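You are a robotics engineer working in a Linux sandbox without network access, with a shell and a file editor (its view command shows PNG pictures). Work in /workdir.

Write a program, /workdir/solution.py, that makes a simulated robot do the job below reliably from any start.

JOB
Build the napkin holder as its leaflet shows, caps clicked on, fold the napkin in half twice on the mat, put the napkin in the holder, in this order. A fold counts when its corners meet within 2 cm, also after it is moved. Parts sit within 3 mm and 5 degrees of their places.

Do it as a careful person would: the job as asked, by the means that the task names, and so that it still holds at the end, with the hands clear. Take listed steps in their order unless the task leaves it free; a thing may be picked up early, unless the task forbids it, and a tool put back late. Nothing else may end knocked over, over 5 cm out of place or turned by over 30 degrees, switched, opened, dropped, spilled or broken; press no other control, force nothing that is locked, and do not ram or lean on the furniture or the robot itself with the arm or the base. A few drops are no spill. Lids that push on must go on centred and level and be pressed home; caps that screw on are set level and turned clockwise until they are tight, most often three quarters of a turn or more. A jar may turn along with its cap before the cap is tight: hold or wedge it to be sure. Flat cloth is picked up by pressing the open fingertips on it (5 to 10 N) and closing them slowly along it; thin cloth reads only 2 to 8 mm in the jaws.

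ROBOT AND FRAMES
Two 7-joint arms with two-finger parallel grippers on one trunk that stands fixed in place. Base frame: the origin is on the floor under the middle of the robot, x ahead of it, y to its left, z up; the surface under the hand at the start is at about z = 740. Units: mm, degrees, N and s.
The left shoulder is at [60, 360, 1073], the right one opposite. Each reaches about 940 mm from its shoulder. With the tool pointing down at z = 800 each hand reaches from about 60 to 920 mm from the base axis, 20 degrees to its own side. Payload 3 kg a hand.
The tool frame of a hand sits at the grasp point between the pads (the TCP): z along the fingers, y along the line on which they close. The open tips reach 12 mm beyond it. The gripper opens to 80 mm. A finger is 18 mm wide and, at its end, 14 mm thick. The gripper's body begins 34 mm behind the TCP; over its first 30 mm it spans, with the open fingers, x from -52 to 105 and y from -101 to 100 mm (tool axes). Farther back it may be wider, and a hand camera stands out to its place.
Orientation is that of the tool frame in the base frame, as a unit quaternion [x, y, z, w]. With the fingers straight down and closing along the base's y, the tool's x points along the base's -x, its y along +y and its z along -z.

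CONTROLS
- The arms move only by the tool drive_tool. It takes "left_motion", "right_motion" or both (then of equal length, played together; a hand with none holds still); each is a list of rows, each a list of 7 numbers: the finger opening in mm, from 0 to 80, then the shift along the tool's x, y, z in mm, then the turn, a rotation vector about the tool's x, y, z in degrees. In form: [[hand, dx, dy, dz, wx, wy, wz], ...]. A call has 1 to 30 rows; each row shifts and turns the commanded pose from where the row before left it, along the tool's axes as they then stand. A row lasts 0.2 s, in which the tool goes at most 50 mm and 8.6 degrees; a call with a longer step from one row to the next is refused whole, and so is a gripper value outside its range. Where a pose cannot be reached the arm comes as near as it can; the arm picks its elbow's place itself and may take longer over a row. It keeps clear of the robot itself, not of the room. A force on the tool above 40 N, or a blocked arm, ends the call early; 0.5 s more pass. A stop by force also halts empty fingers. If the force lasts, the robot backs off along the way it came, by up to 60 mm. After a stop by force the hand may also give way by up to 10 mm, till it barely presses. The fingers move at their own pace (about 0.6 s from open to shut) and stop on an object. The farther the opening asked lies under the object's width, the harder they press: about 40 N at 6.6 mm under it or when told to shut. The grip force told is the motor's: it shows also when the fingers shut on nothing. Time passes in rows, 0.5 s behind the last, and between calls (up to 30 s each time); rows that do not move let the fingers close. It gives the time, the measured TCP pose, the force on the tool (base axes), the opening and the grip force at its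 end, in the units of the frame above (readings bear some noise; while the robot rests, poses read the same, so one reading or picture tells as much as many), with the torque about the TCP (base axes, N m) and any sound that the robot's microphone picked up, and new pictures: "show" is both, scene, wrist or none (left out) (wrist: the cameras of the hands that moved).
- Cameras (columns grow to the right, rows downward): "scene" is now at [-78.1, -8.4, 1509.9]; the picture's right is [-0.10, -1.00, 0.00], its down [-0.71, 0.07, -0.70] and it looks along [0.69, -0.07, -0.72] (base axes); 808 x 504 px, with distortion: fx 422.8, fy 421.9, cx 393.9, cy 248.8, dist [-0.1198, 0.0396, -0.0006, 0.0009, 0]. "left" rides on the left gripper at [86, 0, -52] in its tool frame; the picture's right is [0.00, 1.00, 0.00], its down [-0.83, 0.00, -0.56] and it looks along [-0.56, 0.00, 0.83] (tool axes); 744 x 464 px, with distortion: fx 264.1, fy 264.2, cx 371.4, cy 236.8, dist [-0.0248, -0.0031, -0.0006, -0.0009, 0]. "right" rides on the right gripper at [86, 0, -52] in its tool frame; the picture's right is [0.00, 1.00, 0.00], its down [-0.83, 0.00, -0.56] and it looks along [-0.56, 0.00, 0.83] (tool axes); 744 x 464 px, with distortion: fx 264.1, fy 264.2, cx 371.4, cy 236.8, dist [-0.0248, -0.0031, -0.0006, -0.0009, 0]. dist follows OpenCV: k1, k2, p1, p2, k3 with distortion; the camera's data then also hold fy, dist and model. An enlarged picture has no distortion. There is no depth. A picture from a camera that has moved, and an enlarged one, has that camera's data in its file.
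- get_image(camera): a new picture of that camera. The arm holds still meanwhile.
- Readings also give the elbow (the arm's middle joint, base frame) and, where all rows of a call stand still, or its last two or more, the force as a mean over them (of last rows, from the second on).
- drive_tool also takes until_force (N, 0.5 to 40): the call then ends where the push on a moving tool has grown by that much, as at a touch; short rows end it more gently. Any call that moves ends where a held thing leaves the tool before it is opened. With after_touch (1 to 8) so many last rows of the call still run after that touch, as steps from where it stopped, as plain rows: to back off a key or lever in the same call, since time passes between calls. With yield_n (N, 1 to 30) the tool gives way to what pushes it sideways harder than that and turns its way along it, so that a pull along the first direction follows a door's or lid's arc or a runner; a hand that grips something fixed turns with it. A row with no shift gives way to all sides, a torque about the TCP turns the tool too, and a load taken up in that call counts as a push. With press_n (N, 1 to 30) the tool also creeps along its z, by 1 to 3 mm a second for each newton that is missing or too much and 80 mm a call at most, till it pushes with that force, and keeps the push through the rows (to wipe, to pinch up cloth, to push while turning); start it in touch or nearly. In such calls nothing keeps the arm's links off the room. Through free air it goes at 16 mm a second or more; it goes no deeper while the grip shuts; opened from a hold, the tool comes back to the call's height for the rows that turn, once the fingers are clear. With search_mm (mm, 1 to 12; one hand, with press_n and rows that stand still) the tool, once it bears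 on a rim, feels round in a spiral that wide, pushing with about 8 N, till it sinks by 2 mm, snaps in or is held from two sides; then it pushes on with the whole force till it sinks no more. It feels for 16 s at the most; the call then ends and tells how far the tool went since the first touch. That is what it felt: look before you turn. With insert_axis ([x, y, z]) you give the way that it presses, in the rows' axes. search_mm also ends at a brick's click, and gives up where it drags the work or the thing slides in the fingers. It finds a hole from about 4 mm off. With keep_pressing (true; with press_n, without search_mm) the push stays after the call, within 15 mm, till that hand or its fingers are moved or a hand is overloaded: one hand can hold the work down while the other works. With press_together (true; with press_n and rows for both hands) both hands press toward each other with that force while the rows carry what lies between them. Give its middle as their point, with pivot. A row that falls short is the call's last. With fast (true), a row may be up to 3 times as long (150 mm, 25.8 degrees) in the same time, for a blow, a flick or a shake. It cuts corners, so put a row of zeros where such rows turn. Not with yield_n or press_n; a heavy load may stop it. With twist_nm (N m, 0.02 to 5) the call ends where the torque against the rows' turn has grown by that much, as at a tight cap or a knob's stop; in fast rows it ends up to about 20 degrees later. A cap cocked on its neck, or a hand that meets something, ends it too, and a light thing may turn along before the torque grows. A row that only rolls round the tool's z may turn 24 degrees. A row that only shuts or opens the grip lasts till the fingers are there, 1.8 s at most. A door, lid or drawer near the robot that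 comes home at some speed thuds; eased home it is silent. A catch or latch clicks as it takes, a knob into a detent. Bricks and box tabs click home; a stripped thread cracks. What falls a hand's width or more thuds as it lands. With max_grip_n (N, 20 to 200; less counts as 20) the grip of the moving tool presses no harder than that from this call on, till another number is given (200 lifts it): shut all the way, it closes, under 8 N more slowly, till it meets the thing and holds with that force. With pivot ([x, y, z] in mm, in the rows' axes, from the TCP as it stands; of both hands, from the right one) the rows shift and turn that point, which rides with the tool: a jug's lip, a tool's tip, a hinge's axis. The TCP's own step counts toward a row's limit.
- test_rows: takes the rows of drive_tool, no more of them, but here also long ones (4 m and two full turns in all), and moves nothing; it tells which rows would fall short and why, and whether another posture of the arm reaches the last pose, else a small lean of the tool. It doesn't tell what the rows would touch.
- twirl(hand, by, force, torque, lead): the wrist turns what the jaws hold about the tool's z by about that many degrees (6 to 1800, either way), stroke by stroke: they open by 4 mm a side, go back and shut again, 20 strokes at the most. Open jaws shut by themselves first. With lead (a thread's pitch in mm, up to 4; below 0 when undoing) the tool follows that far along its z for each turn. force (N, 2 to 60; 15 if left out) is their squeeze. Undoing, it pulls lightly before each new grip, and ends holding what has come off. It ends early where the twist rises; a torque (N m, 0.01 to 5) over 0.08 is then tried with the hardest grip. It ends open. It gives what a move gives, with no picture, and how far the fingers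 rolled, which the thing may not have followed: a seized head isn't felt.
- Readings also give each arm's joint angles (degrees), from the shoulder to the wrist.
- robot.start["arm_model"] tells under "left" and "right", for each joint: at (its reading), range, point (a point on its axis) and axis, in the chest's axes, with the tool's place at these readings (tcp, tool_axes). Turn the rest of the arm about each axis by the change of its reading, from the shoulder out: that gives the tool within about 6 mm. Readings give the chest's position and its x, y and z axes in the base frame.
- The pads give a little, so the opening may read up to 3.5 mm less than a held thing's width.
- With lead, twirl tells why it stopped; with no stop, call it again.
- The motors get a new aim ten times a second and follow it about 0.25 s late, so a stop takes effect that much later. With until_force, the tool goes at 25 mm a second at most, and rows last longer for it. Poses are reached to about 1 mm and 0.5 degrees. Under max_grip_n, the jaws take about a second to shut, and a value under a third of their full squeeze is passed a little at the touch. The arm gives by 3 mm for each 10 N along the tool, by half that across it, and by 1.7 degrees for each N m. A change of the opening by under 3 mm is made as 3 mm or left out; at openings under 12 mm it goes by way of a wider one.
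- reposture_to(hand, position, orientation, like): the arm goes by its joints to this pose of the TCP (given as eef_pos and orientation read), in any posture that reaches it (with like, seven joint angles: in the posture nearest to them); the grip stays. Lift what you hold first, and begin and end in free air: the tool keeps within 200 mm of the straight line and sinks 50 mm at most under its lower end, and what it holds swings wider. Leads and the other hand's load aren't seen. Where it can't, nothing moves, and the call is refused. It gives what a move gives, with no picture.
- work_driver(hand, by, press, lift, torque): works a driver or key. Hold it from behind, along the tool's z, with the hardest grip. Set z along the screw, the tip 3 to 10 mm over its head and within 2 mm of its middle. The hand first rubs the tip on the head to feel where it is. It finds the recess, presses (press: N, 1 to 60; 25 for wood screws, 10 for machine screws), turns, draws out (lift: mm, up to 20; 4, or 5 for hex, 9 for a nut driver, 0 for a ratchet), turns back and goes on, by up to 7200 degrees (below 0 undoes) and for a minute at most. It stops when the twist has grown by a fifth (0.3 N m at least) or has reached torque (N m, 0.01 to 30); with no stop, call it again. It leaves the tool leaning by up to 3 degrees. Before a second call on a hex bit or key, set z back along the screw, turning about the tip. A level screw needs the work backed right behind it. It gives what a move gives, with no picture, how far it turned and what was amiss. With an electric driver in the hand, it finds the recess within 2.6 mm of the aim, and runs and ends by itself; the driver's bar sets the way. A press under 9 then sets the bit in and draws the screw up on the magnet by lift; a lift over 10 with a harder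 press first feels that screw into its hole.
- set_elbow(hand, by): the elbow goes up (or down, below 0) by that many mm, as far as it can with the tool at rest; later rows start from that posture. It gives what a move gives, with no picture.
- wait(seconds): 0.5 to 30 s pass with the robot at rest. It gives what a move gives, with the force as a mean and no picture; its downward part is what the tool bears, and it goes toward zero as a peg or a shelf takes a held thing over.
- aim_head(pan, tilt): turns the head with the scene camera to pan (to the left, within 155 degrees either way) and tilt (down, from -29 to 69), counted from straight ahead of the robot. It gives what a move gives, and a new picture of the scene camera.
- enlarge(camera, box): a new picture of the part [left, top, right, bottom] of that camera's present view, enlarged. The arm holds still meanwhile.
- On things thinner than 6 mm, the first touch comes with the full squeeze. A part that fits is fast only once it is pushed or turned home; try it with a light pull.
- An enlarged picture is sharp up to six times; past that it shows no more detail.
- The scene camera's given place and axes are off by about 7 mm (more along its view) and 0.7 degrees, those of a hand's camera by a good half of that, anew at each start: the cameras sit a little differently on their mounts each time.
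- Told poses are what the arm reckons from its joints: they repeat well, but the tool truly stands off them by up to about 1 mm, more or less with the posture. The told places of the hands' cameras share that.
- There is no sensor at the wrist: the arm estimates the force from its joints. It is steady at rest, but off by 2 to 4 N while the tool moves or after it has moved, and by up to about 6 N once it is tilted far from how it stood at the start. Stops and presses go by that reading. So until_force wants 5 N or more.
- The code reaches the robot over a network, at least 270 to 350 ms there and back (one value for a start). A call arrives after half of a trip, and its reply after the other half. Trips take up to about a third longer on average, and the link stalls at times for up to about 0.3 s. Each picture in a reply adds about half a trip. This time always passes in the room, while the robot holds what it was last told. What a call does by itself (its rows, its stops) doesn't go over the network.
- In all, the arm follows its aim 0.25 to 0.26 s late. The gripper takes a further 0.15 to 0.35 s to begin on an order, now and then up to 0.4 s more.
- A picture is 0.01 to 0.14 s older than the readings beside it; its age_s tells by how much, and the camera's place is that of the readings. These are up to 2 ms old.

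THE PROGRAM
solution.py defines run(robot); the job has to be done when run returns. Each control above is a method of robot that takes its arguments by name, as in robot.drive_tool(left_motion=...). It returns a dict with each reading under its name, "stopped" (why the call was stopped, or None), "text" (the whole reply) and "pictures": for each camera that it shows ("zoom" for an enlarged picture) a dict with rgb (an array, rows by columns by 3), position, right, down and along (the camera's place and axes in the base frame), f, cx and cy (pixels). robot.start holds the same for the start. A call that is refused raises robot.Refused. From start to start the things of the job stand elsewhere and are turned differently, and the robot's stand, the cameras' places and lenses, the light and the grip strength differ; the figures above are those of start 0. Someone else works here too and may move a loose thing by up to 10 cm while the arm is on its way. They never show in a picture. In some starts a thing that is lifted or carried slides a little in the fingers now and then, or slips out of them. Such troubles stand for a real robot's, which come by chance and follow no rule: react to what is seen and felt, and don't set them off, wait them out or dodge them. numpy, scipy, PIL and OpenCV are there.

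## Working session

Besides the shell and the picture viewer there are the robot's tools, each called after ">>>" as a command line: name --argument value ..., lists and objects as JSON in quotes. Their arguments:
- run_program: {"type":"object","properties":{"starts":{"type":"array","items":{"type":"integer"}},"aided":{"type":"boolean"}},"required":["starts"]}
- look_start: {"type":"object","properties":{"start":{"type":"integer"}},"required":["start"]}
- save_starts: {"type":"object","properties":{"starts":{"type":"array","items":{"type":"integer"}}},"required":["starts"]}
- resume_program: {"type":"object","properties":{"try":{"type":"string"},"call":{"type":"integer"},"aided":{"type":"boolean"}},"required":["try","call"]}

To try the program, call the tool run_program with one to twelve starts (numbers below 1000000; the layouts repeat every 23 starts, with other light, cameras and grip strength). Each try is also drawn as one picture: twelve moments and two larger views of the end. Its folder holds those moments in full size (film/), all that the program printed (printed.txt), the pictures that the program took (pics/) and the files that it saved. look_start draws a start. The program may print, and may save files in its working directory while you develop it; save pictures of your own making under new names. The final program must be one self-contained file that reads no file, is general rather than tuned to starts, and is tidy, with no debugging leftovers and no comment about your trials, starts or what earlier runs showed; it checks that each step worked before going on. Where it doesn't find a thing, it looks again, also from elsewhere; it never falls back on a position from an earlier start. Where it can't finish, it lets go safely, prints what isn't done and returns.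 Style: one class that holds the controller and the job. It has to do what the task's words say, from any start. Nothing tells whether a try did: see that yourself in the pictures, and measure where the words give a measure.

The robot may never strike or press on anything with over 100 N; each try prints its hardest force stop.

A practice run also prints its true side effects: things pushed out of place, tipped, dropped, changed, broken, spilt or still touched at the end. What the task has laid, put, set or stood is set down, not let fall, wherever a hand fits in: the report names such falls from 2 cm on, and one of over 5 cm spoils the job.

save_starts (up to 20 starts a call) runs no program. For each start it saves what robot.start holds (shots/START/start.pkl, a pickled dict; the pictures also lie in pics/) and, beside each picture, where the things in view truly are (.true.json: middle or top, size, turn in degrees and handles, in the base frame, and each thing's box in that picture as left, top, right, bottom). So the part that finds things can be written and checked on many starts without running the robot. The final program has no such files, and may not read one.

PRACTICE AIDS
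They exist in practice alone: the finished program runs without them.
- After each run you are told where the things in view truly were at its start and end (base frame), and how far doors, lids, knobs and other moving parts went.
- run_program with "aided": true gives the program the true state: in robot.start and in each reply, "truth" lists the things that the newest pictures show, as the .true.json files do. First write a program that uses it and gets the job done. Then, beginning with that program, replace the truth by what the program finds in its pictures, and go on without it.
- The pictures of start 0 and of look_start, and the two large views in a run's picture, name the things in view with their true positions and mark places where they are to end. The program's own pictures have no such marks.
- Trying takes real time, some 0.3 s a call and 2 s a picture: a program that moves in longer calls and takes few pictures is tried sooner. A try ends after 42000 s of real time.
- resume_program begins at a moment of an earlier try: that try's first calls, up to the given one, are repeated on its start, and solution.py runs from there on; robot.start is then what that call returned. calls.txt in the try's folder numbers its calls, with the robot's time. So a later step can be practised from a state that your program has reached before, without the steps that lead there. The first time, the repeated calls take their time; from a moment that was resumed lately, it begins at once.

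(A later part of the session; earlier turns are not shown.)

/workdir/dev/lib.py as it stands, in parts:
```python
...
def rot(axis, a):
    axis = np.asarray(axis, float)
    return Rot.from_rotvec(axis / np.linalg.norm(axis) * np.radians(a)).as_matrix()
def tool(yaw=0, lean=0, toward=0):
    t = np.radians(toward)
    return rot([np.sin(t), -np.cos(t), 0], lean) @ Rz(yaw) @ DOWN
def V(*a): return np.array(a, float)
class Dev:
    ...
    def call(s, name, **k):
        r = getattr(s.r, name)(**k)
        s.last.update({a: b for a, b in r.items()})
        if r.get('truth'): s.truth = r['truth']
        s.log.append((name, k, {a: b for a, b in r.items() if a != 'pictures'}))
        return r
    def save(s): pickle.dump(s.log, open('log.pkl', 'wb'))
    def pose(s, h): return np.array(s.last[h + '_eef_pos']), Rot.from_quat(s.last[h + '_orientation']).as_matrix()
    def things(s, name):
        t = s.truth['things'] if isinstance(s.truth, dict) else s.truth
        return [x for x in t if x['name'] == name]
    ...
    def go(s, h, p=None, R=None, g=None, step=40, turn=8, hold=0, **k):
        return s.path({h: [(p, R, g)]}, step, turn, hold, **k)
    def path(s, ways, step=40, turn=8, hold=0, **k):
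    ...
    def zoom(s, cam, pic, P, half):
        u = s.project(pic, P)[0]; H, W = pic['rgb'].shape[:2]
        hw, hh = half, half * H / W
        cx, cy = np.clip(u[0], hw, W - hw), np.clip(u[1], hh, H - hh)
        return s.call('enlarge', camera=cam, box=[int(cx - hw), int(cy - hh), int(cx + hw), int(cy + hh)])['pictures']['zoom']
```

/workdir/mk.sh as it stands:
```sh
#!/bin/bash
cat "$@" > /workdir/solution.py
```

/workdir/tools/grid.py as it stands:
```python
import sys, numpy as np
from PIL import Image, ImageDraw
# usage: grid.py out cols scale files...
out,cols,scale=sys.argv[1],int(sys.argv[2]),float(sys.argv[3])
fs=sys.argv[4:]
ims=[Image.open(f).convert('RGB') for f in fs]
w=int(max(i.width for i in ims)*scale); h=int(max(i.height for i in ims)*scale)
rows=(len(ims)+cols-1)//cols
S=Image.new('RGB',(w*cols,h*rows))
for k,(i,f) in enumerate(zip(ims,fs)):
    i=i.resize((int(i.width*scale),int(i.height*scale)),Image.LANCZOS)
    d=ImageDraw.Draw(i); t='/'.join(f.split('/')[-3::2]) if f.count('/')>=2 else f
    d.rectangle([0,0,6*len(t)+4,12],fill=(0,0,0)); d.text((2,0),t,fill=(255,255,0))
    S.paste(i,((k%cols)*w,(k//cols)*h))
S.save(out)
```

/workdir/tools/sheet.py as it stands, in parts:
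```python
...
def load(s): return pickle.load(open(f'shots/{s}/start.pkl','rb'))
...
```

View /workdir/v/a.png

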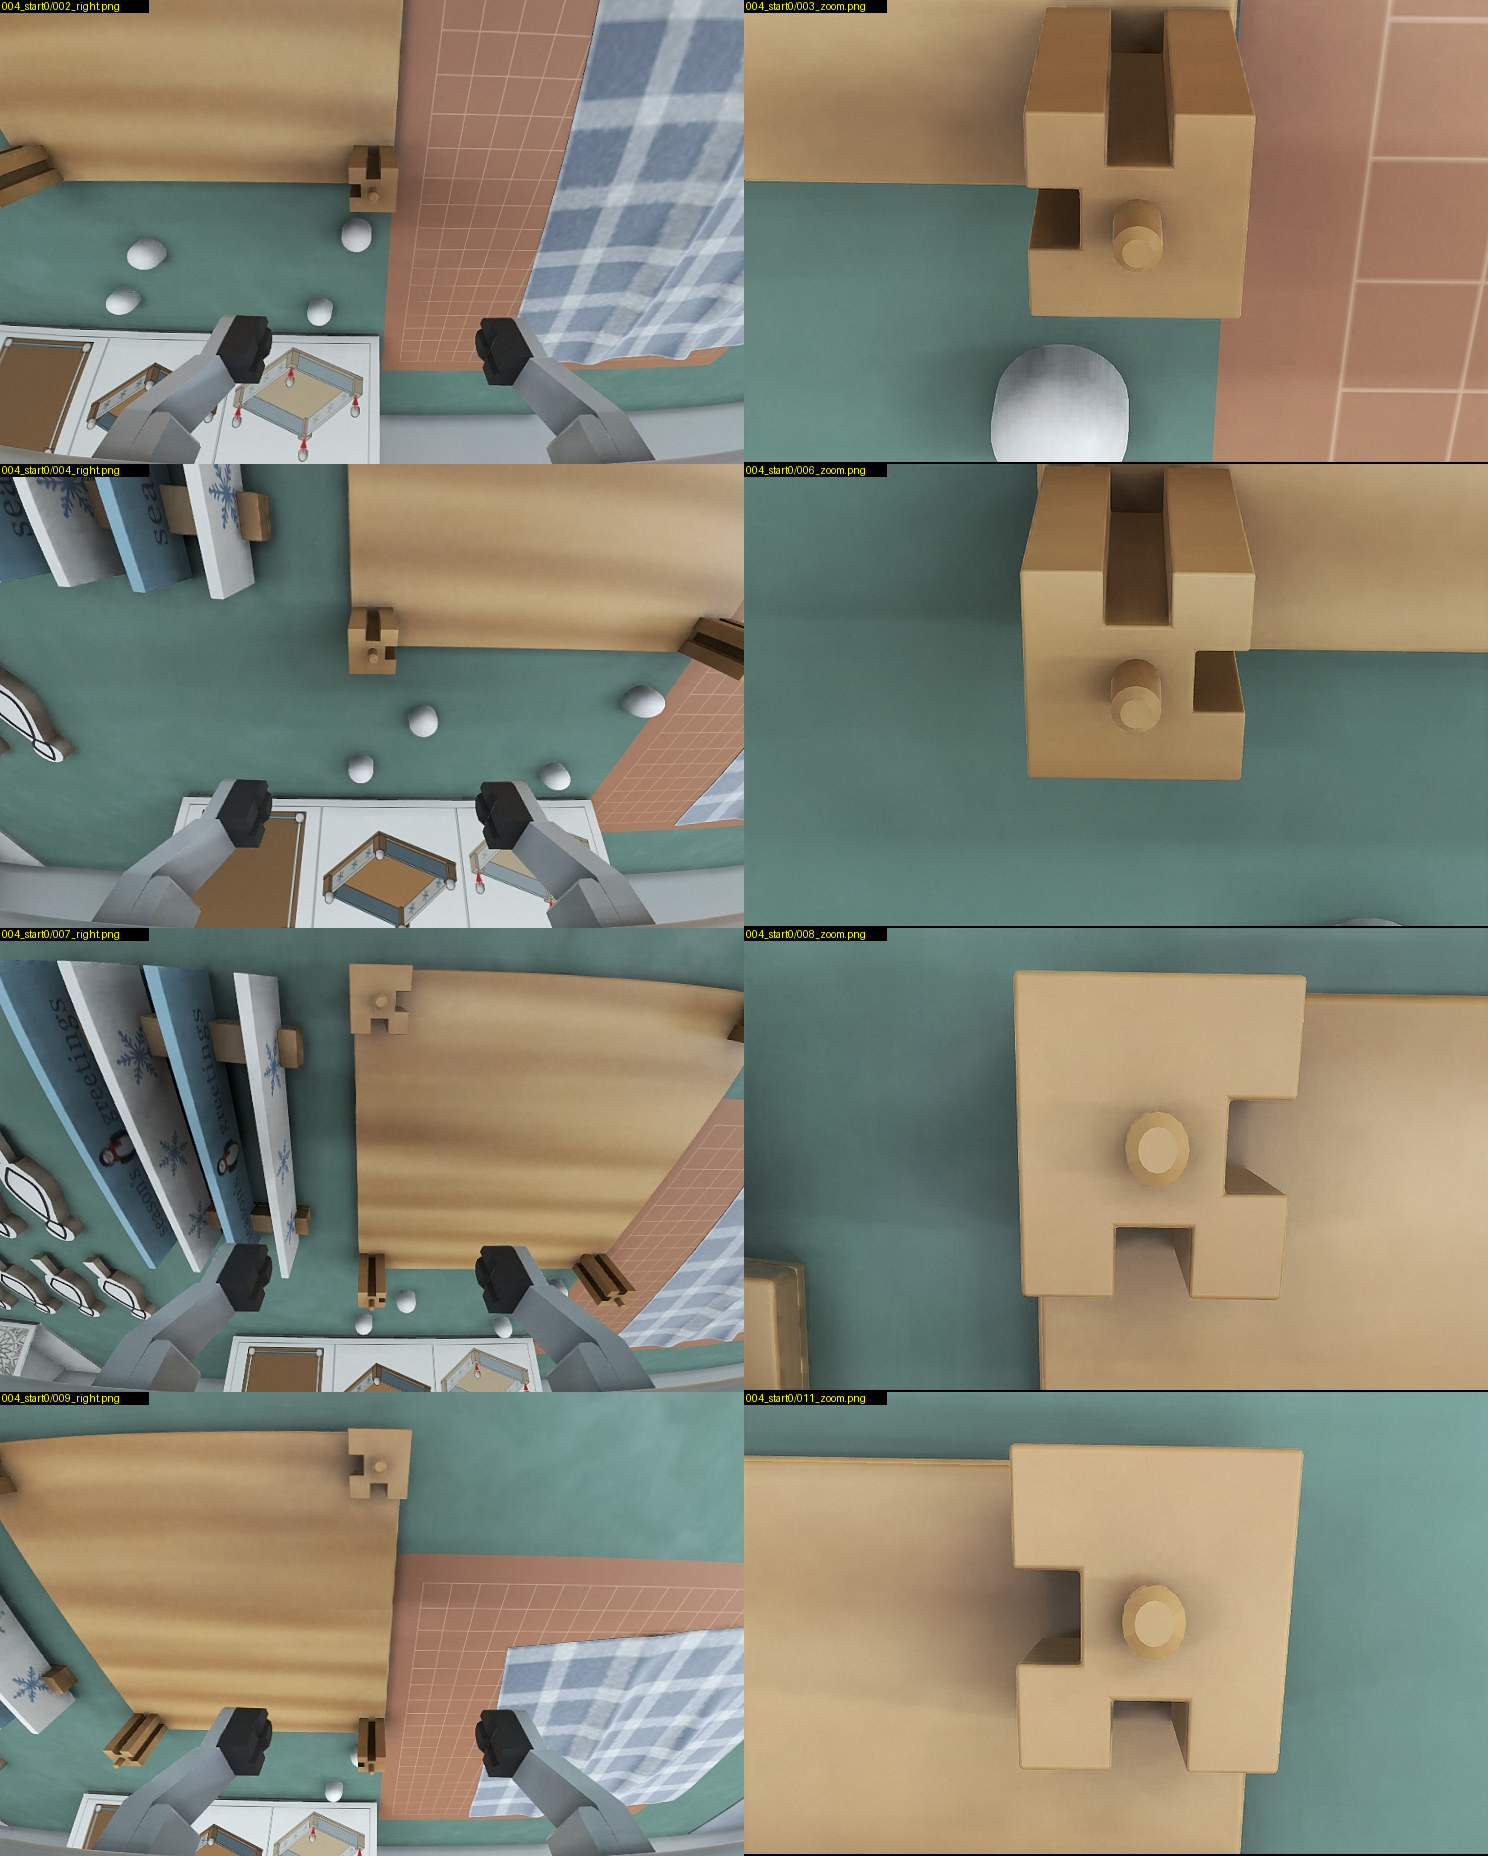

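View /workdir/v/b.png

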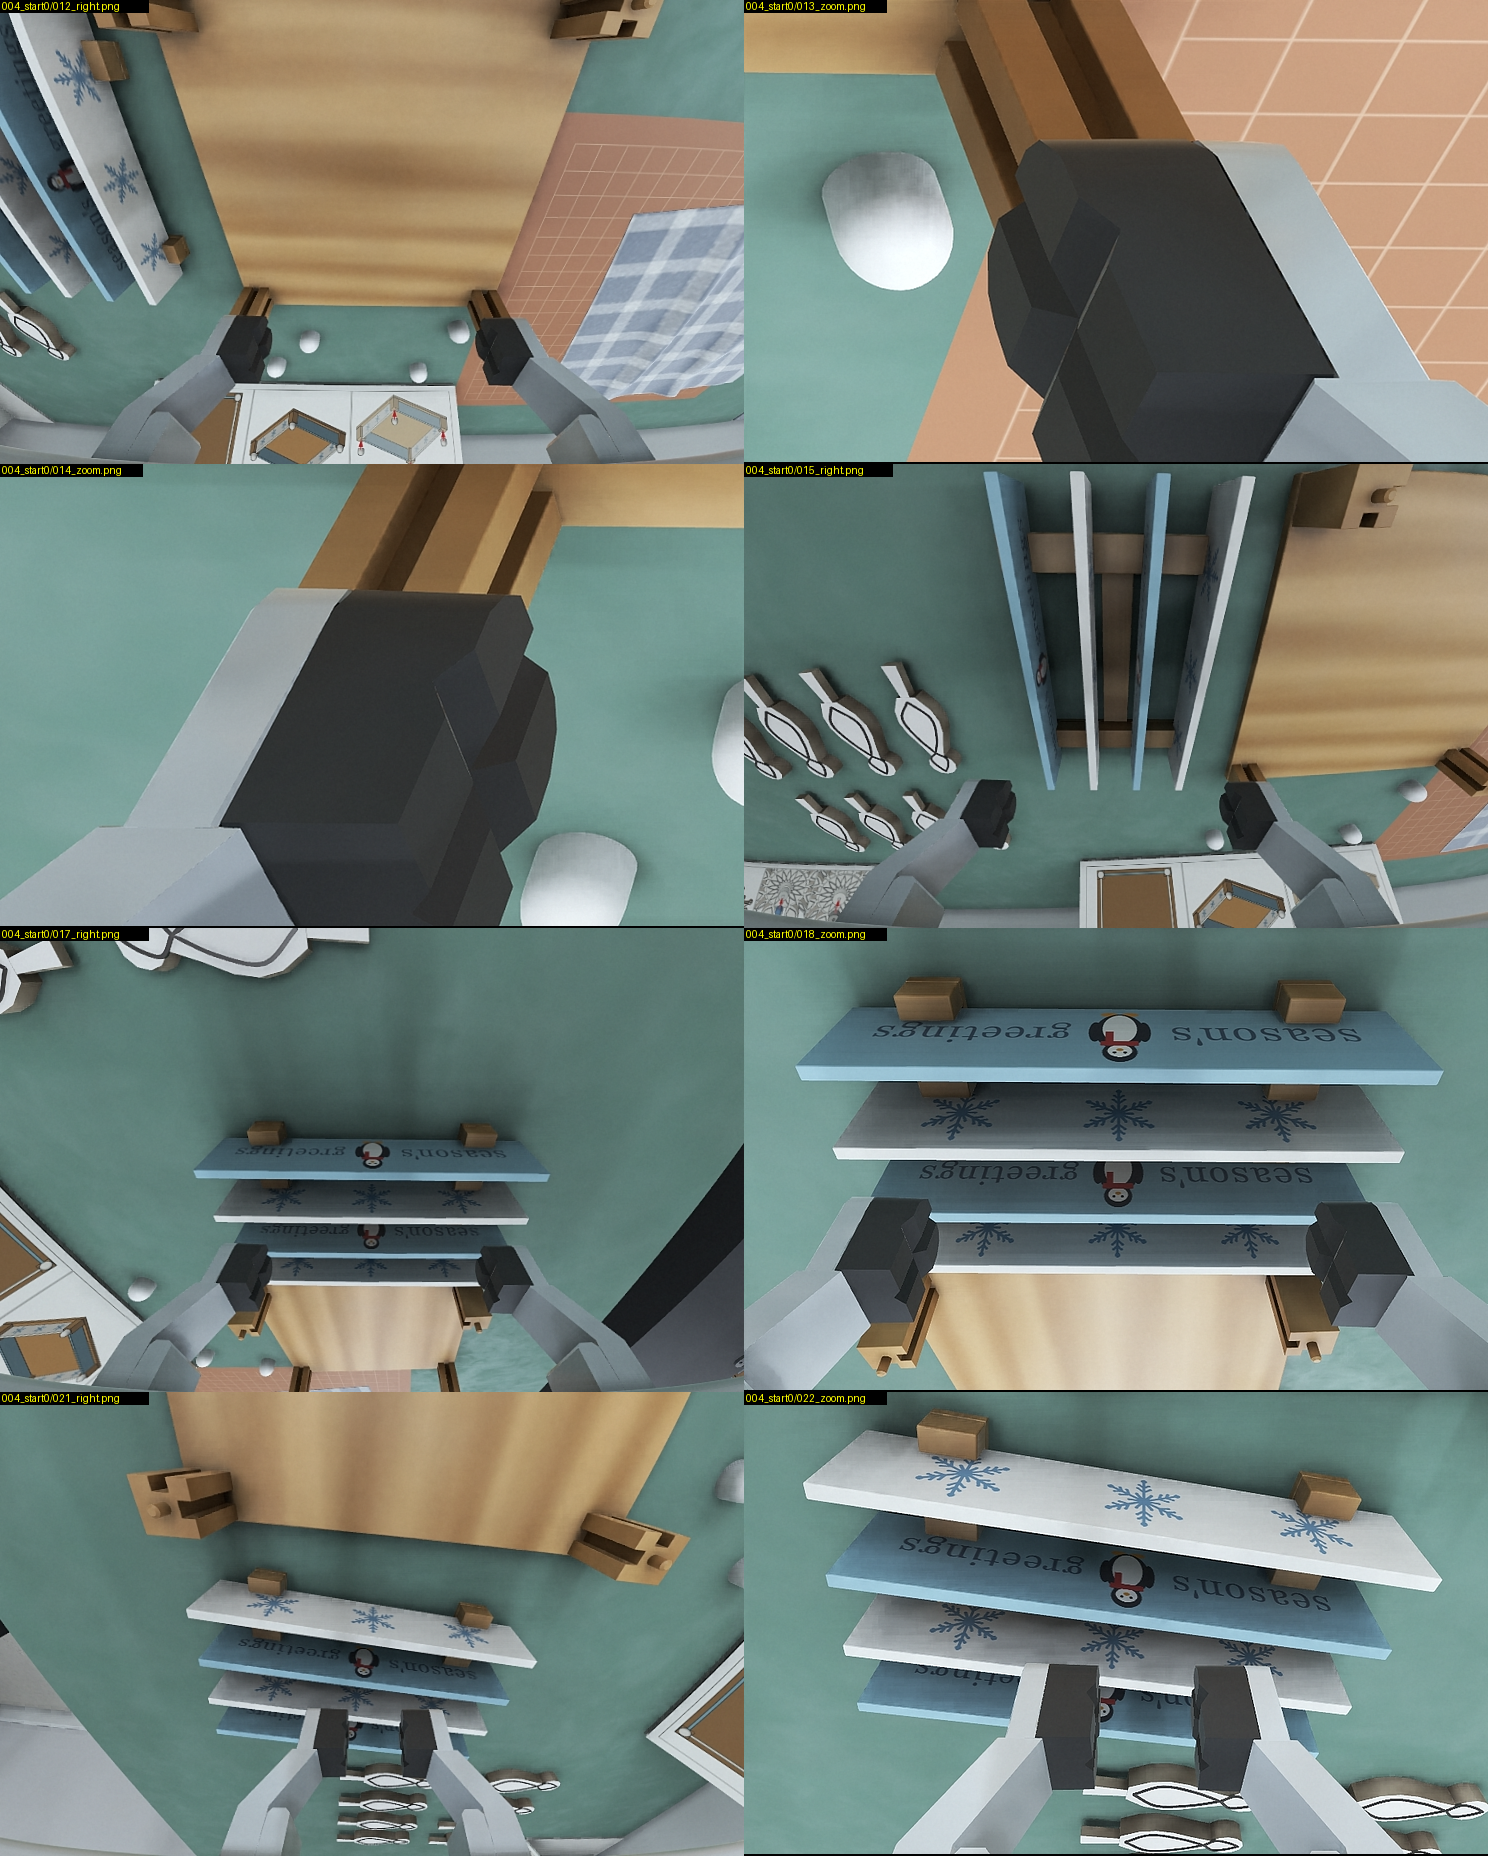

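```bash
cd /workdir; cat > tools/cam.py <<'E'
import json, numpy as np, cv2
from PIL import Image
np.set_printoptions(precision=2, suppress=True, linewidth=200)
def loadpic(base):
    j=json.load(open(base+'.json'))
    p={k:(np.array(v) if isinstance(v,list) else v) for k,v in j.items()}
    p['rgb']=np.array(Image.open(base+'.png').convert('RGB'))
    return p
def back(p,uv,z):
    uv=np.atleast_2d(np.array(uv,float))
    K=np.array([[p['f'],0,p['cx']],[0,p.get('fy',p['f']),p['cy']],[0,0,1]])
    n=cv2.undistortPoints(uv[:,None],K,np.array(p.get('dist',np.zeros(5)),float))[:,0]
    d=n[:,:1]*p['right']+n[:,1:]*p['down']+p['along']
    return p['position']+d*((z-p['position'][2])/d[:,2:])
E
python3 - <<'E'
import sys; sys.path.insert(0,'/workdir/tools')
from cam import *
p=loadpic('/workdir/runs/004_start0/pics/008_zoom')
print({k:v for k,v in p.items() if k!='rgb'},p['rgb'].shape)
o=np.array([744,928])
pts=np.array([[1014,970],[1307,976],[1298,1098],[1229,1098],[1225,1194],[1287,1195],[1279,1300],[1191,1299],[1193,1225],[1115,1224],[1113,1297],[1024,1296]])-o
print(back(p,pts,788))
print(back(p,np.array([[1126,1149],[1190,1149],[1158,1111],[1158,1187]])-o,794))
print(back(p,np.array([[1138,1150],[1178,1150]])-o,796))
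E
cat > dev/e2.py <<'E'
def pinch(d, h, P, R, g0=50, f=7):
    d.go(h, V(P[0], P[1], 790), R, g0)
    d.go(h, V(P[0], P[1], 757), R, g0)
    d.go(h, V(P[0], P[1], 745), R, g0, step=3, until_force=6)
    n = 12
    rows = [[g0, 0, 0, 0, 0, 0, 0]] * 3 + [[g0 * (1 - k / n), 0, 0, 0, 0, 0, 0] for k in range(1, n + 1)] + [[0] * 7] * 3
    r = d.call('drive_tool', **{h + '_motion': rows}, press_n=f, show='both'); d.grip[h] = 0
    print(r['text'])
def nap(d):
    t = d.things('napkin')
    print(t)
    return np.array(t[0]['own_corners']) if t else None
def run(robot):
    d = Dev(robot)
    C = nap(d)
    NL, NR, FR, FL = C
    u = (FL - NL + FR - NR); u /= np.linalg.norm(u); yaw = np.degrees(np.arctan2(u[1], u[0]))
    d.go('right', V(350, -600, 1050), tool(0))
    d.call('aim_head', pan=15, tilt=46)
    P = (NL + NR) / 2 + u * 25
    pinch(d, 'left', P, tool(yaw))
    for z, a in ((800, 10), (860, 60), (900, 150), (860, 240), (800, 280), (762, 285)):
        r = d.go('left', V(*(P + u * a)[:2], z), tool(yaw, a / 285 * 15, yaw), step=15, show='both')
        nap(d)
    d.go('left', g=40, hold=3)
    p, R = d.pose('left')
    d.go('left', p + V(-30, 0, 80))
    d.go('left', V(600, P[1], 1000), tool(0), show='both'); nap(d)
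    d.save()
E
./mk.sh dev/lib.py dev/e2.py
```

```text
{'position': array([ 442.6, -334.3,  910. ]), 'right': array([-0.,  1.,  0.]), 'down': array([ 0.83, -0.  ,  0.56]), 'along': array([ 0.56,  0.  , -0.83]), 'f': 1187.8, 'cx': 372.5, 'cy': 962.0, 'age_s': 0.093} (462, 744, 3)
[[ 435.09 -342.56  788.  ]
 [ 435.47 -318.68  788.  ]
 [ 443.75 -318.71  788.  ]
 [ 443.75 -324.6   788.  ]
 [ 450.85 -324.58  788.  ]
 [ 450.92 -319.07  788.  ]
 [ 459.36 -319.13  788.  ]
 [ 459.28 -327.3   788.  ]
 [ 453.26 -327.34  788.  ]
 [ 453.18 -334.35  788.  ]
 [ 459.11 -334.54  788.  ]
 [ 459.03 -342.79  788.  ]]
[[ 447.22 -333.43  794.  ]
 [ 447.22 -328.13  794.  ]
 [ 444.58 -330.83  794.  ]
 [ 449.93 -330.73  794.  ]]
[[ 447.21 -332.47  796.  ]
 [ 447.21 -329.21  796.  ]]
```

>>> run_program --starts '[19]' --aided true

```text
start 19: the program ran to its end; ended at 44 s after 15 calls; force stops 0; side effects: none; picture: runs/005_start19/film.png
truly, at the start (base frame, mm): holder middle [596.0, -92.0, 768.0], turned -87.0 degrees; snowflake panel middle [583.0, -257.0, 764.0], turned 0.0 degrees; lettered panel middle [583.0, -293.0, 764.0], turned 0.0 degrees; snowflake panel middle [583.0, -329.0, 764.0], turned 0.0 degrees; lettered panel middle [583.0, -365.0, 764.0], turned 0.0 degrees; snow cap middle [809.0, 44.0, 750.0], turned -147.0 degrees; snow cap middle [781.0, -103.0, 750.0], turned -62.0 degrees; snow cap middle [737.0, -302.0, 750.0], turned 151.0 degrees; snow cap middle [791.0, -217.0, 750.0], turned 111.0 degrees; napkin middle [683.0, 304.0, 741.0], its own corners [[492.0, 444.0, 741.0], [542.0, 114.0, 741.0], [873.0, 171.0, 741.0], [825.0, 486.0, 741.0]], 98% lying open; mat top [710.0, 260.0, 740.0], turned 90.0 degrees; holder top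 [596.0, -92.0, 748.0], turned 93.0 degrees; panel rest middle [583.0, -311.0, 748.0], turned -90.0 degrees; long snowflake arm middle [585.0, -472.0, 746.0], turned -3.0 degrees; long snowflake arm middle [735.0, -472.0, 746.0], turned 3.0 degrees; long snowflake arm middle [585.0, -538.0, 746.0], turned 1.0 degrees
truly, at the end (base frame, mm): holder middle [596.0, -92.0, 768.0], turned -87.0 degrees; snowflake panel middle [583.0, -257.0, 764.0], turned 0.0 degrees; lettered panel middle [583.0, -293.0, 764.0], turned 0.0 degrees; snowflake panel middle [583.0, -329.0, 764.0], turned 0.0 degrees; lettered panel middle [583.0, -365.0, 764.0], turned 0.0 degrees; snow cap middle [809.0, 44.0, 750.0], turned -147.0 degrees; snow cap middle [781.0, -103.0, 750.0], turned -62.0 degrees; snow cap middle [737.0, -302.0, 750.0], turned 151.0 degrees; snow cap middle [791.0, -217.0, 750.0], turned 111.0 degrees; napkin middle [784.0, 318.0, 748.0], its own corners [[704.0, 327.0, 746.0], [734.0, 322.0, 788.0], [859.0, 163.0, 741.0], [807.0, 489.0, 741.0]], 36% lying open; mat top [710.0, 260.0, 740.0], turned 90.0 degrees; holder top [596.0, -92.0, 748.0], turned 93.0 degrees; long snowflake arm middle [585.0, -604.0, 746.0], turned -2.0 degrees; long snowflake arm middle [585.0, -538.0, 746.0], turned 1.0 degrees; long snowflake arm middle [585.0, -670.0, 746.0], turned 3.0 degrees; long snowflake arm middle [585.0, -472.0, 746.0], turned -3.0 degrees
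41.0], [808.0, 491.0, 741.0]], 'top_z': 864.0, 'own_corners': [[530.0, 326.0, 741.0], [548.0, 236.0, 741.0], [860.0, 163.0, 741.0], [808.0, 491.0, 741.0]], 'lies_open': 0.73}]
#9 t=25.7 (66) left at [689.9 304.6 900.6] err [-0.2 -0.2  0.6] deg 0.32 F [-1.0, -1.2, -1.1] w 2.3 10.7 stop None 
[{'name': 'napkin', 'centre': [737.0, 312.0, 779.0], 'corners': [[673.0, 443.0, 769.0], [698.0, 186.0, 752.0], [857.0, 163.0, 741.0], [806.0, 490.0, 741.0]], 'top_z': 905.0, 'own_corners': [[670.0, 323.0, 741.0], [677.0, 306.0, 741.0], [857.0, 163.0, 741.0], [806.0, 490.0, 741.0]], 'lies_open': 0.46}]
#10 t=28.3 (71) left at [779.3 318.3 860.2] err [0.2 0.2 0.2] deg 0.33 F [-0.7, -1.9, 0.4] w 2.3 11.0 stop None 
[{'name': 'napkin', 'centre': [769.0, 319.0, 767.0], 'corners': [[712.0, 460.0, 744.0], [705.0, 191.0, 762.0], [858.0, 163.0, 741.0], [806.0, 490.0, 741.0]], 'top_z': 865.0, 'own_corners': [[695.0, 317.0, 742.0], [703.0, 326.0, 742.0], [858.0, 163.0, 741.0], [806.0, 490.0, 741.0]], 'lies_open': 0.4}]
#11 t=30.5 (75) left at [819.4 323.4 799.3] err [ 0.7 -0.6 -0.7] deg 0.10 F [-1.9, 0.1, -0.5] w 2.3 10.3 stop None 
[{'name': 'napkin', 'centre': [781.0, 319.0, 753.0], 'corners': [[712.0, 460.0, 744.0], [732.0, 170.0, 753.0], [858.0, 163.0, 741.0], [806.0, 490.0, 741.0]], 'top_z': 805.0, 'own_corners': [[704.0, 322.0, 777.0], [708.0, 324.0, 764.0], [858.0, 163.0, 741.0], [806.0, 490.0, 741.0]], 'lies_open': 0.37}]
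#12 t=32.3 (79) left at [823.9 324.5 762.7] err [ 0.3 -0.2  0.7] deg 0.22 F [-0.1, -0.6, 0.1] w 2.3 10.7 stop None 
[{'name': 'napkin', 'centre': [784.0, 319.0, 748.0], 'corners': [[713.0, 459.0, 743.0], [732.0, 170.0, 754.0], [859.0, 163.0, 741.0], [807.0, 489.0, 741.0]], 'top_z': 790.0, 'own_corners': [[704.0, 326.0, 770.0], [734.0, 315.0, 790.0], [859.0, 163.0, 741.0], [807.0, 489.0, 741.0]], 'lies_open': 0.36}]
#13 t=39.1 (89) left at [823.7 324.3 762.8] err [-0.2 -0.2  0.1] deg 0.00 F [0.1, -0.5, -0.5] w 40.2 0.1 stop None 
#14 t=40.7 (91) left at [793.1 325.2 842.4] err [-0.6  0.9 -0.4] deg 0.00 F [-1.5, -2.0, -2.0] w 40.2 0.0 stop None 
#15 t=43.1 (92) left at [ 600.2  283.5 1000.2] err [0.2 0.8 0.2] deg 0.50 F [-0.7, 0.3, -1.4] w 40.2 0.1 stop None 
[{'name': 'napkin', 'centre': [784.0, 318.0, 748.0], 'corners': [[713.0, 459.0, 743.0], [729.0, 168.0, 752.0], [859.0, 163.0, 741.0], [807.0, 489.0, 741.0]], 'top_z': 788.0, 'own_corners': [[704.0, 327.0, 746.0], [734.0, 322.0, 788.0], [859.0, 163.0, 741.0], [807.0, 489.0, 741.0]], 'lies_open': 0.36}]
```

```bash
cd /workdir; R=runs/005_start19; grep -v "^\[{" $R/printed.txt | head -50; P=$R/pics; python3 tools/grid.py v/a.png 4 0.6 $(ls $P/*.png | tail -16)
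```

```text
#1 t=2.9 (2) right at [ 350.3 -600.2 1049.5] err [ 0.3 -0.2 -0.5] deg 0.26 F [-0.3, 0.8, 0.0] w 80.0 0.1 stop None 
#3 t=6.6 (5) left at [541.7 282.9 790.8] err [-0.   0.2  0.8] deg 0.19 F [-0.2, -1.7, -0.2] w 49.9 0.1 stop None 
#4 t=7.6 (6) left at [541.9 281.9 756.7] err [ 0.2 -0.8 -0.3] deg 0.34 F [0.6, -1.9, -0.9] w 49.9 0.1 stop None 
#5 t=9.0 (11) left at [541.6 282.5 753.8] err [-0.1 -0.2  8.8] deg 0.39 F [0.0, -1.1, -0.5] w 49.9 0.0 stop stopped in row 3 (left hand): the force on the tool changed by as much as was asked; the commanded pose now lies on the row's line, as far along as the tool got 
time: 18.6
left_eef_pos: [542.6, 282.4, 753.2]
left_orientation: [-0.075, 0.997, -0.001, 0.001]
left_contact_force: [-1.2, 0.2, 8.1]
left_mean force: [-0.73, -0.09, 6.97]
left_moment: [0.03, 0.03, -0.06]
left_width: 2.3
left_finger_force: 10.9
left_joint angles: [7.5, 28.6, 1.2, 136.7, -2.1, 14.6, 19.2]
left_elbow: [281.9, 328.9, 1310.9]
right_eef_pos: [350.3, -600.0, 1049.7]
right_orientation: [0.0, 1.0, 0.0, 0.0]
right_contact_force: [0.1, -0.6, 0.1]
right_mean force: [0.02, -0.49, 0.1]
right_moment: [0.05, 0.03, 0.02]
right_width: 80.0
right_finger_force: 0.0
right_joint angles: [-15.8, -31.3, -22.7, 150.5, -13.4, 59.5, -28.5]
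right_elbow: [-44.0, -364.1, 1382.8]
left joints allow a turn about the tool's z of: [270.0, -150.0]
chest position: [-0.3, -0.2, 1073.0]
chest axes: [[1.0, 0.0, 0.0002], [0.0, 1.0, 0.0001], [-0.0002, -0.0001, 1.0]]
head pan, tilt: [14.9, 46.1]
#7 t=20.6 (55) left at [550.7 284.8 797. ] err [-0.9  0.6 -3. ] deg 0.56 F [-0.4, 0.0, -1.3] w 2.3 10.2 stop None 
#8 t=23.0 (61) left at [600.6 291.1 859.7] err [-0.5 -0.4 -0.3] deg 0.58 F [-0.6, -1.9, -0.9] w 2.3 10.7 stop None 
#9 t=25.7 (66) left at [689.9 304.6 900.6] err [-0.2 -0.2  0.6] deg 0.32 F [-1.0, -1.2, -1.1] w 2.3 10.7 stop None 
#10 t=28.3 (71) left at [779.3 318.3 860.2] err [0.2 0.2 0.2] deg 0.33 F [-0.7, -1.9, 0.4] w 2.3 11.0 stop None 
#11 t=30.5 (75) left at [819.4 323.4 799.3] err [ 0.7 -0.6 -0.7] deg 0.10 F [-1.9, 0.1, -0.5] w 2.3 10.3 stop None 
#12 t=32.3 (79) left at [823.9 324.5 762.7] err [ 0.3 -0.2  0.7] deg 0.22 F [-0.1, -0.6, 0.1] w 2.3 10.7 stop None 
#13 t=39.1 (89) left at [823.7 324.3 762.8] err [-0.2 -0.2  0.1] deg 0.00 F [0.1, -0.5, -0.5] w 40.2 0.1 stop None 
#14 t=40.7 (91) left at [793.1 325.2 842.4] err [-0.6  0.9 -0.4] deg 0.00 F [-1.5, -2.0, -2.0] w 40.2 0.0 stop None 
#15 t=43.1 (92) left at [ 600.2  283.5 1000.2] err [0.2 0.8 0.2] deg 0.50 F [-0.7, 0.3, -1.4] w 40.2 0.1 stop None 
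```

View /workdir/v/a.png

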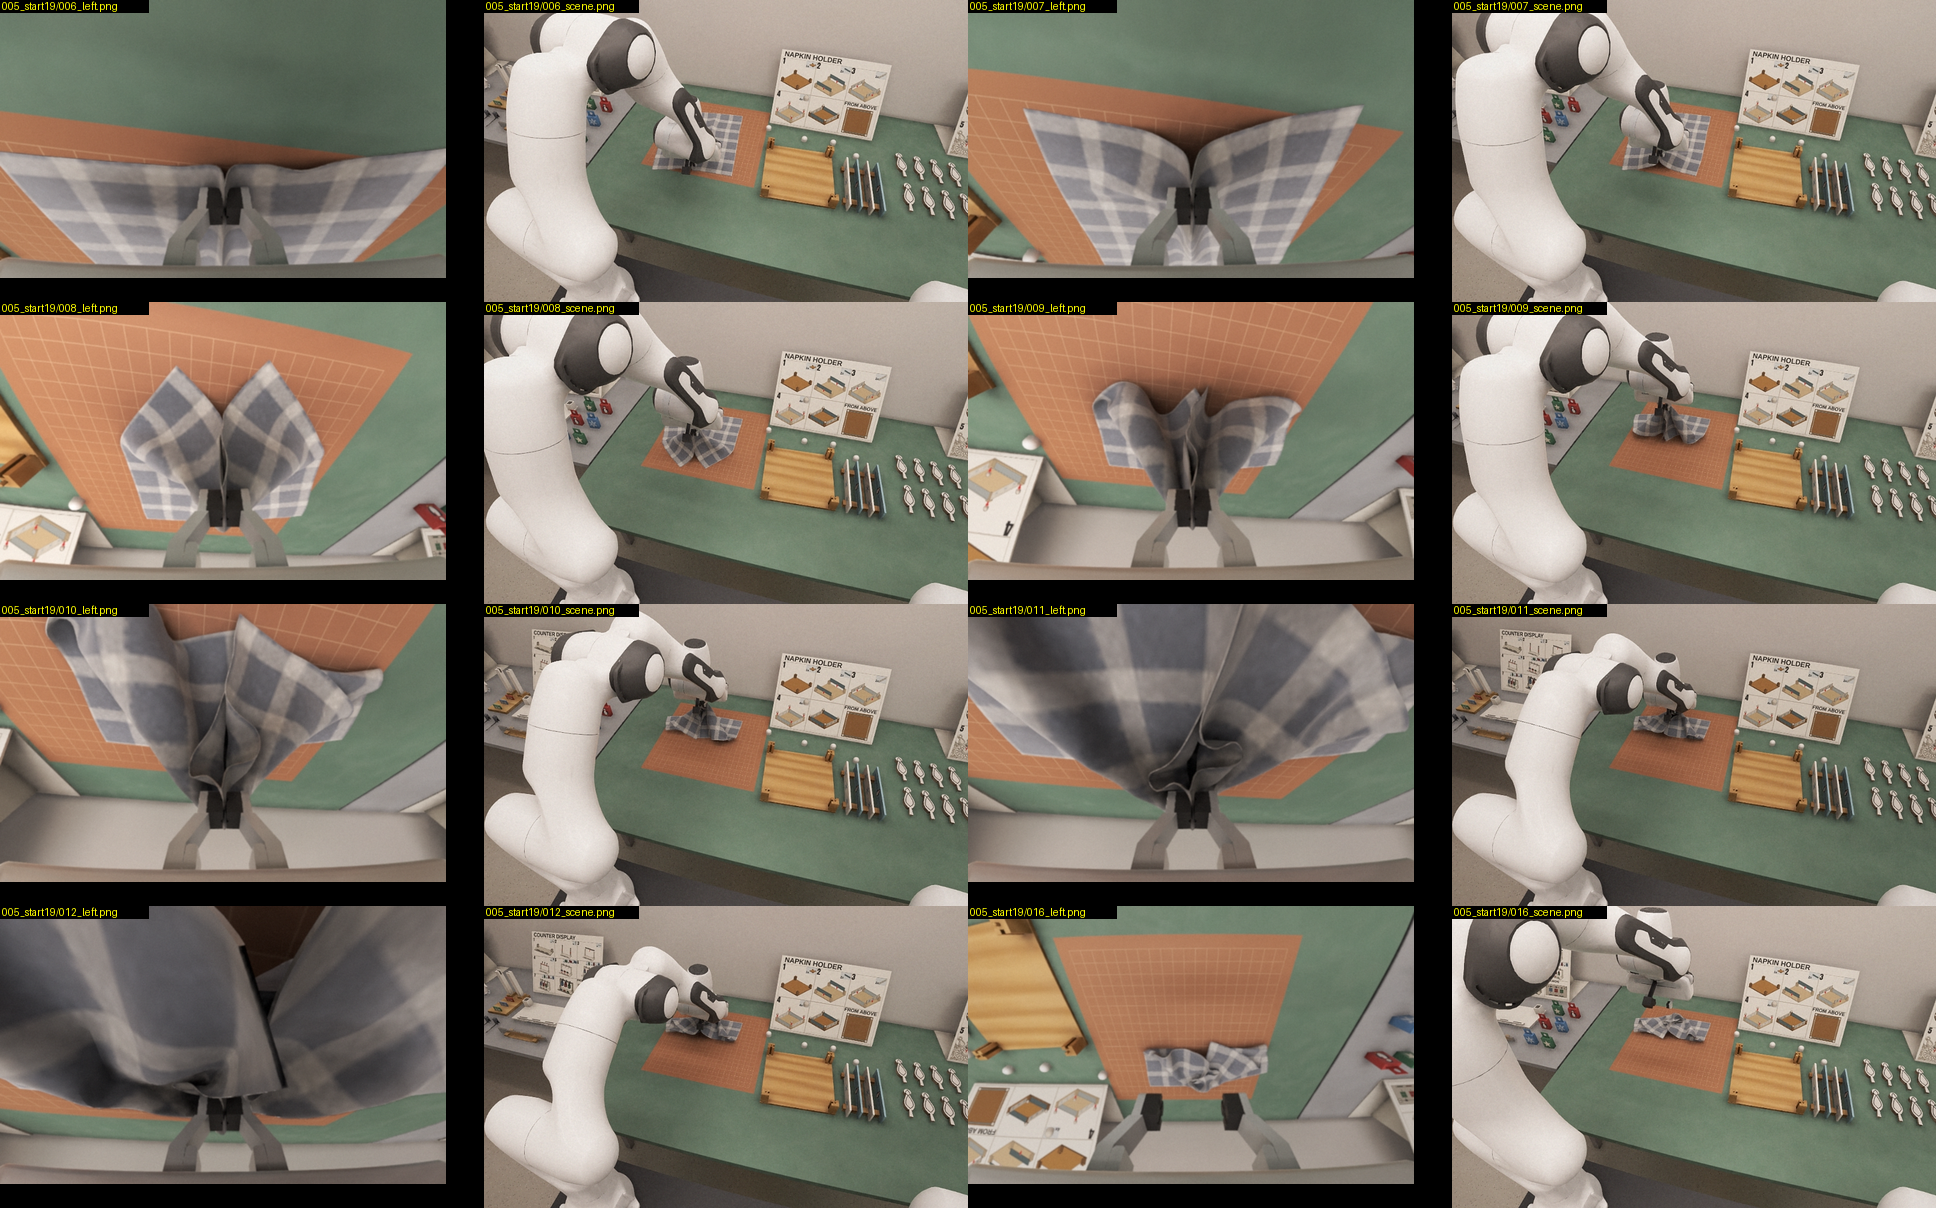

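```bash
cd /workdir; cat > dev/e3.py <<'E'
def run(robot):
    d = Dev(robot)
    d.path({'left': [(V(480, 200, 950), tool(90), 20)], 'right': [(V(480, -200, 950), rot([1,0,0],56) @ tool(90), 80)]})
    r = d.go('right', V(480, -120, 990), rot([1,0,0],56) @ tool(90), 80)
    r = d.go('left', V(480, 200, 950), tool(0), show='both')
    r = d.call('get_image', camera='right'); d.zoom('right', r['pictures']['right'], V(480, 200, 1010), 200)
    r = d.go('left', V(480, 200, 950), tool(-90), show='both')
    r = d.call('get_image', camera='right'); d.zoom('right', r['pictures']['right'], V(480, 200, 1010), 200)
    r = d.go('left', V(480, 200, 950), tool(-180), show='both')
    r = d.call('get_image', camera='right'); d.zoom('right', r['pictures']['right'], V(480, 200, 1010), 200)
    d.save()
E
./mk.sh dev/lib.py dev/e3.py
```

```text
(no output)
```

>>> run_program --starts '[12]' --aided false

```text
start 12: the program ran to its end; ended at 19 s after 11 calls; force stops 0; side effects: none; picture: runs/006_start12/film.png
truly, at the start (base frame, mm): holder middle [615.0, -285.0, 768.0], turned 86.0 degrees; snowflake panel middle [530.0, -481.0, 764.0], turned -18.0 degrees; lettered panel middle [519.0, -516.0, 764.0], turned -18.0 degrees; snowflake panel middle [509.0, -550.0, 764.0], turned -18.0 degrees; lettered panel middle [498.0, -584.0, 764.0], turned -18.0 degrees; snow cap middle [782.0, -181.0, 750.0], turned -86.0 degrees; snow cap middle [780.0, -228.0, 750.0], turned -61.0 degrees; snow cap middle [799.0, -310.0, 750.0], turned -96.0 degrees; snow cap middle [798.0, -431.0, 750.0], turned 54.0 degrees; napkin middle [750.0, 99.0, 741.0], its own corners [[564.0, 245.0, 741.0], [601.0, -86.0, 741.0], [935.0, -42.0, 741.0], [899.0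, 275.0, 741.0]], 98% lying open; mat top [710.0, 60.0, 740.0], turned 90.0 degrees; holder top [615.0, -285.0, 748.0], turned -94.0 degrees; panel rest middle [514.0, -533.0, 748.0], turned -108.0 degrees; long snowflake arm middle [585.0, -672.0, 746.0], turned -3.0 degrees; long snowflake arm middle [585.0, -738.0, 746.0], turned 1.0 degrees; long snowflake arm middle [735.0, -672.0, 746.0], turned 3.0 degrees
truly, at the end (base frame, mm): holder middle [615.0, -285.0, 768.0], turned 86.0 degrees; snowflake panel middle [530.0, -481.0, 764.0], turned -18.0 degrees; lettered panel middle [519.0, -516.0, 764.0], turned -18.0 degrees; snowflake panel middle [509.0, -550.0, 764.0], turned -18.0 degrees; lettered panel middle [498.0, -584.0, 764.0], turned -18.0 degrees; napkin middle [750.0, 99.0, 741.0], its own corners [[564.0, 245.0, 741.0], [601.0, -86.0, 741.0], [935.0, -42.0, 741.0], [899.0, 275.0, 741.0]], 98% lying open; mat top [710.0, 60.0, 740.0], turned 90.0 degrees; holder top [615.0, -285.0, 748.0], turned -94.0 degrees; star ornament pack middle [550.0, 560.0, 778.0], turned -90.0 degrees; snowflake ornament pack middle [650.0, 560.0, 778.0], turned -84.0 degrees
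#1 t=3.3 (1) left at [480.2 199.7 951.1] err [ 0.2 -0.3  1.1] deg 0.20 F [1.0, -1.6, 1.8] w 19.5 0.1 stop None 
#1 t=3.3 (1) right at [ 480.4 -199.7  950.2] err [0.4 0.3 0.2] deg 0.21 F [-1.9, 1.5, 3.9] w 80.0 0.1 stop None 
#2 t=4.9 (2) right at [ 480.2 -120.1  990.1] err [ 0.2 -0.1  0.1] deg 0.29 F [-0.7, 1.5, 4.4] w 80.0 0.0 stop None 
#3 t=8.2 (4) left at [480.  199.8 950.4] err [ 0.  -0.2  0.4] deg 0.32 F [0.4, 2.1, 1.6] w 19.5 0.0 stop None 
#6 t=13.0 (7) left at [479.9 200.1 950.3] err [-0.1  0.1  0.3] deg 0.32 F [-1.0, 0.3, 1.0] w 19.5 0.1 stop None 
#9 t=17.8 (10) left at [479.7 199.8 950.3] err [-0.3 -0.2  0.3] deg 0.47 F [-0.4, -0.4, 2.4] w 19.5 0.0 stop None
```

```bash
cd /workdir; P=runs/006_start12/pics; ls $P/*.png; python3 tools/grid.py v/a.png 2 1 $(ls $P/*zoom.png) $(ls $P/*scene.png | tail -3)
```

```text
runs/006_start12/pics/000_left.png
runs/006_start12/pics/000_right.png
runs/006_start12/pics/000_scene.png
runs/006_start12/pics/003_left.png
runs/006_start12/pics/003_scene.png
runs/006_start12/pics/004_right.png
runs/006_start12/pics/005_zoom.png
runs/006_start12/pics/006_left.png
runs/006_start12/pics/006_scene.png
runs/006_start12/pics/007_right.png
runs/006_start12/pics/008_zoom.png
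runs/006_start12/pics/009_left.png
runs/006_start12/pics/009_scene.png
runs/006_start12/pics/010_right.png
runs/006_start12/pics/011_zoom.png
```

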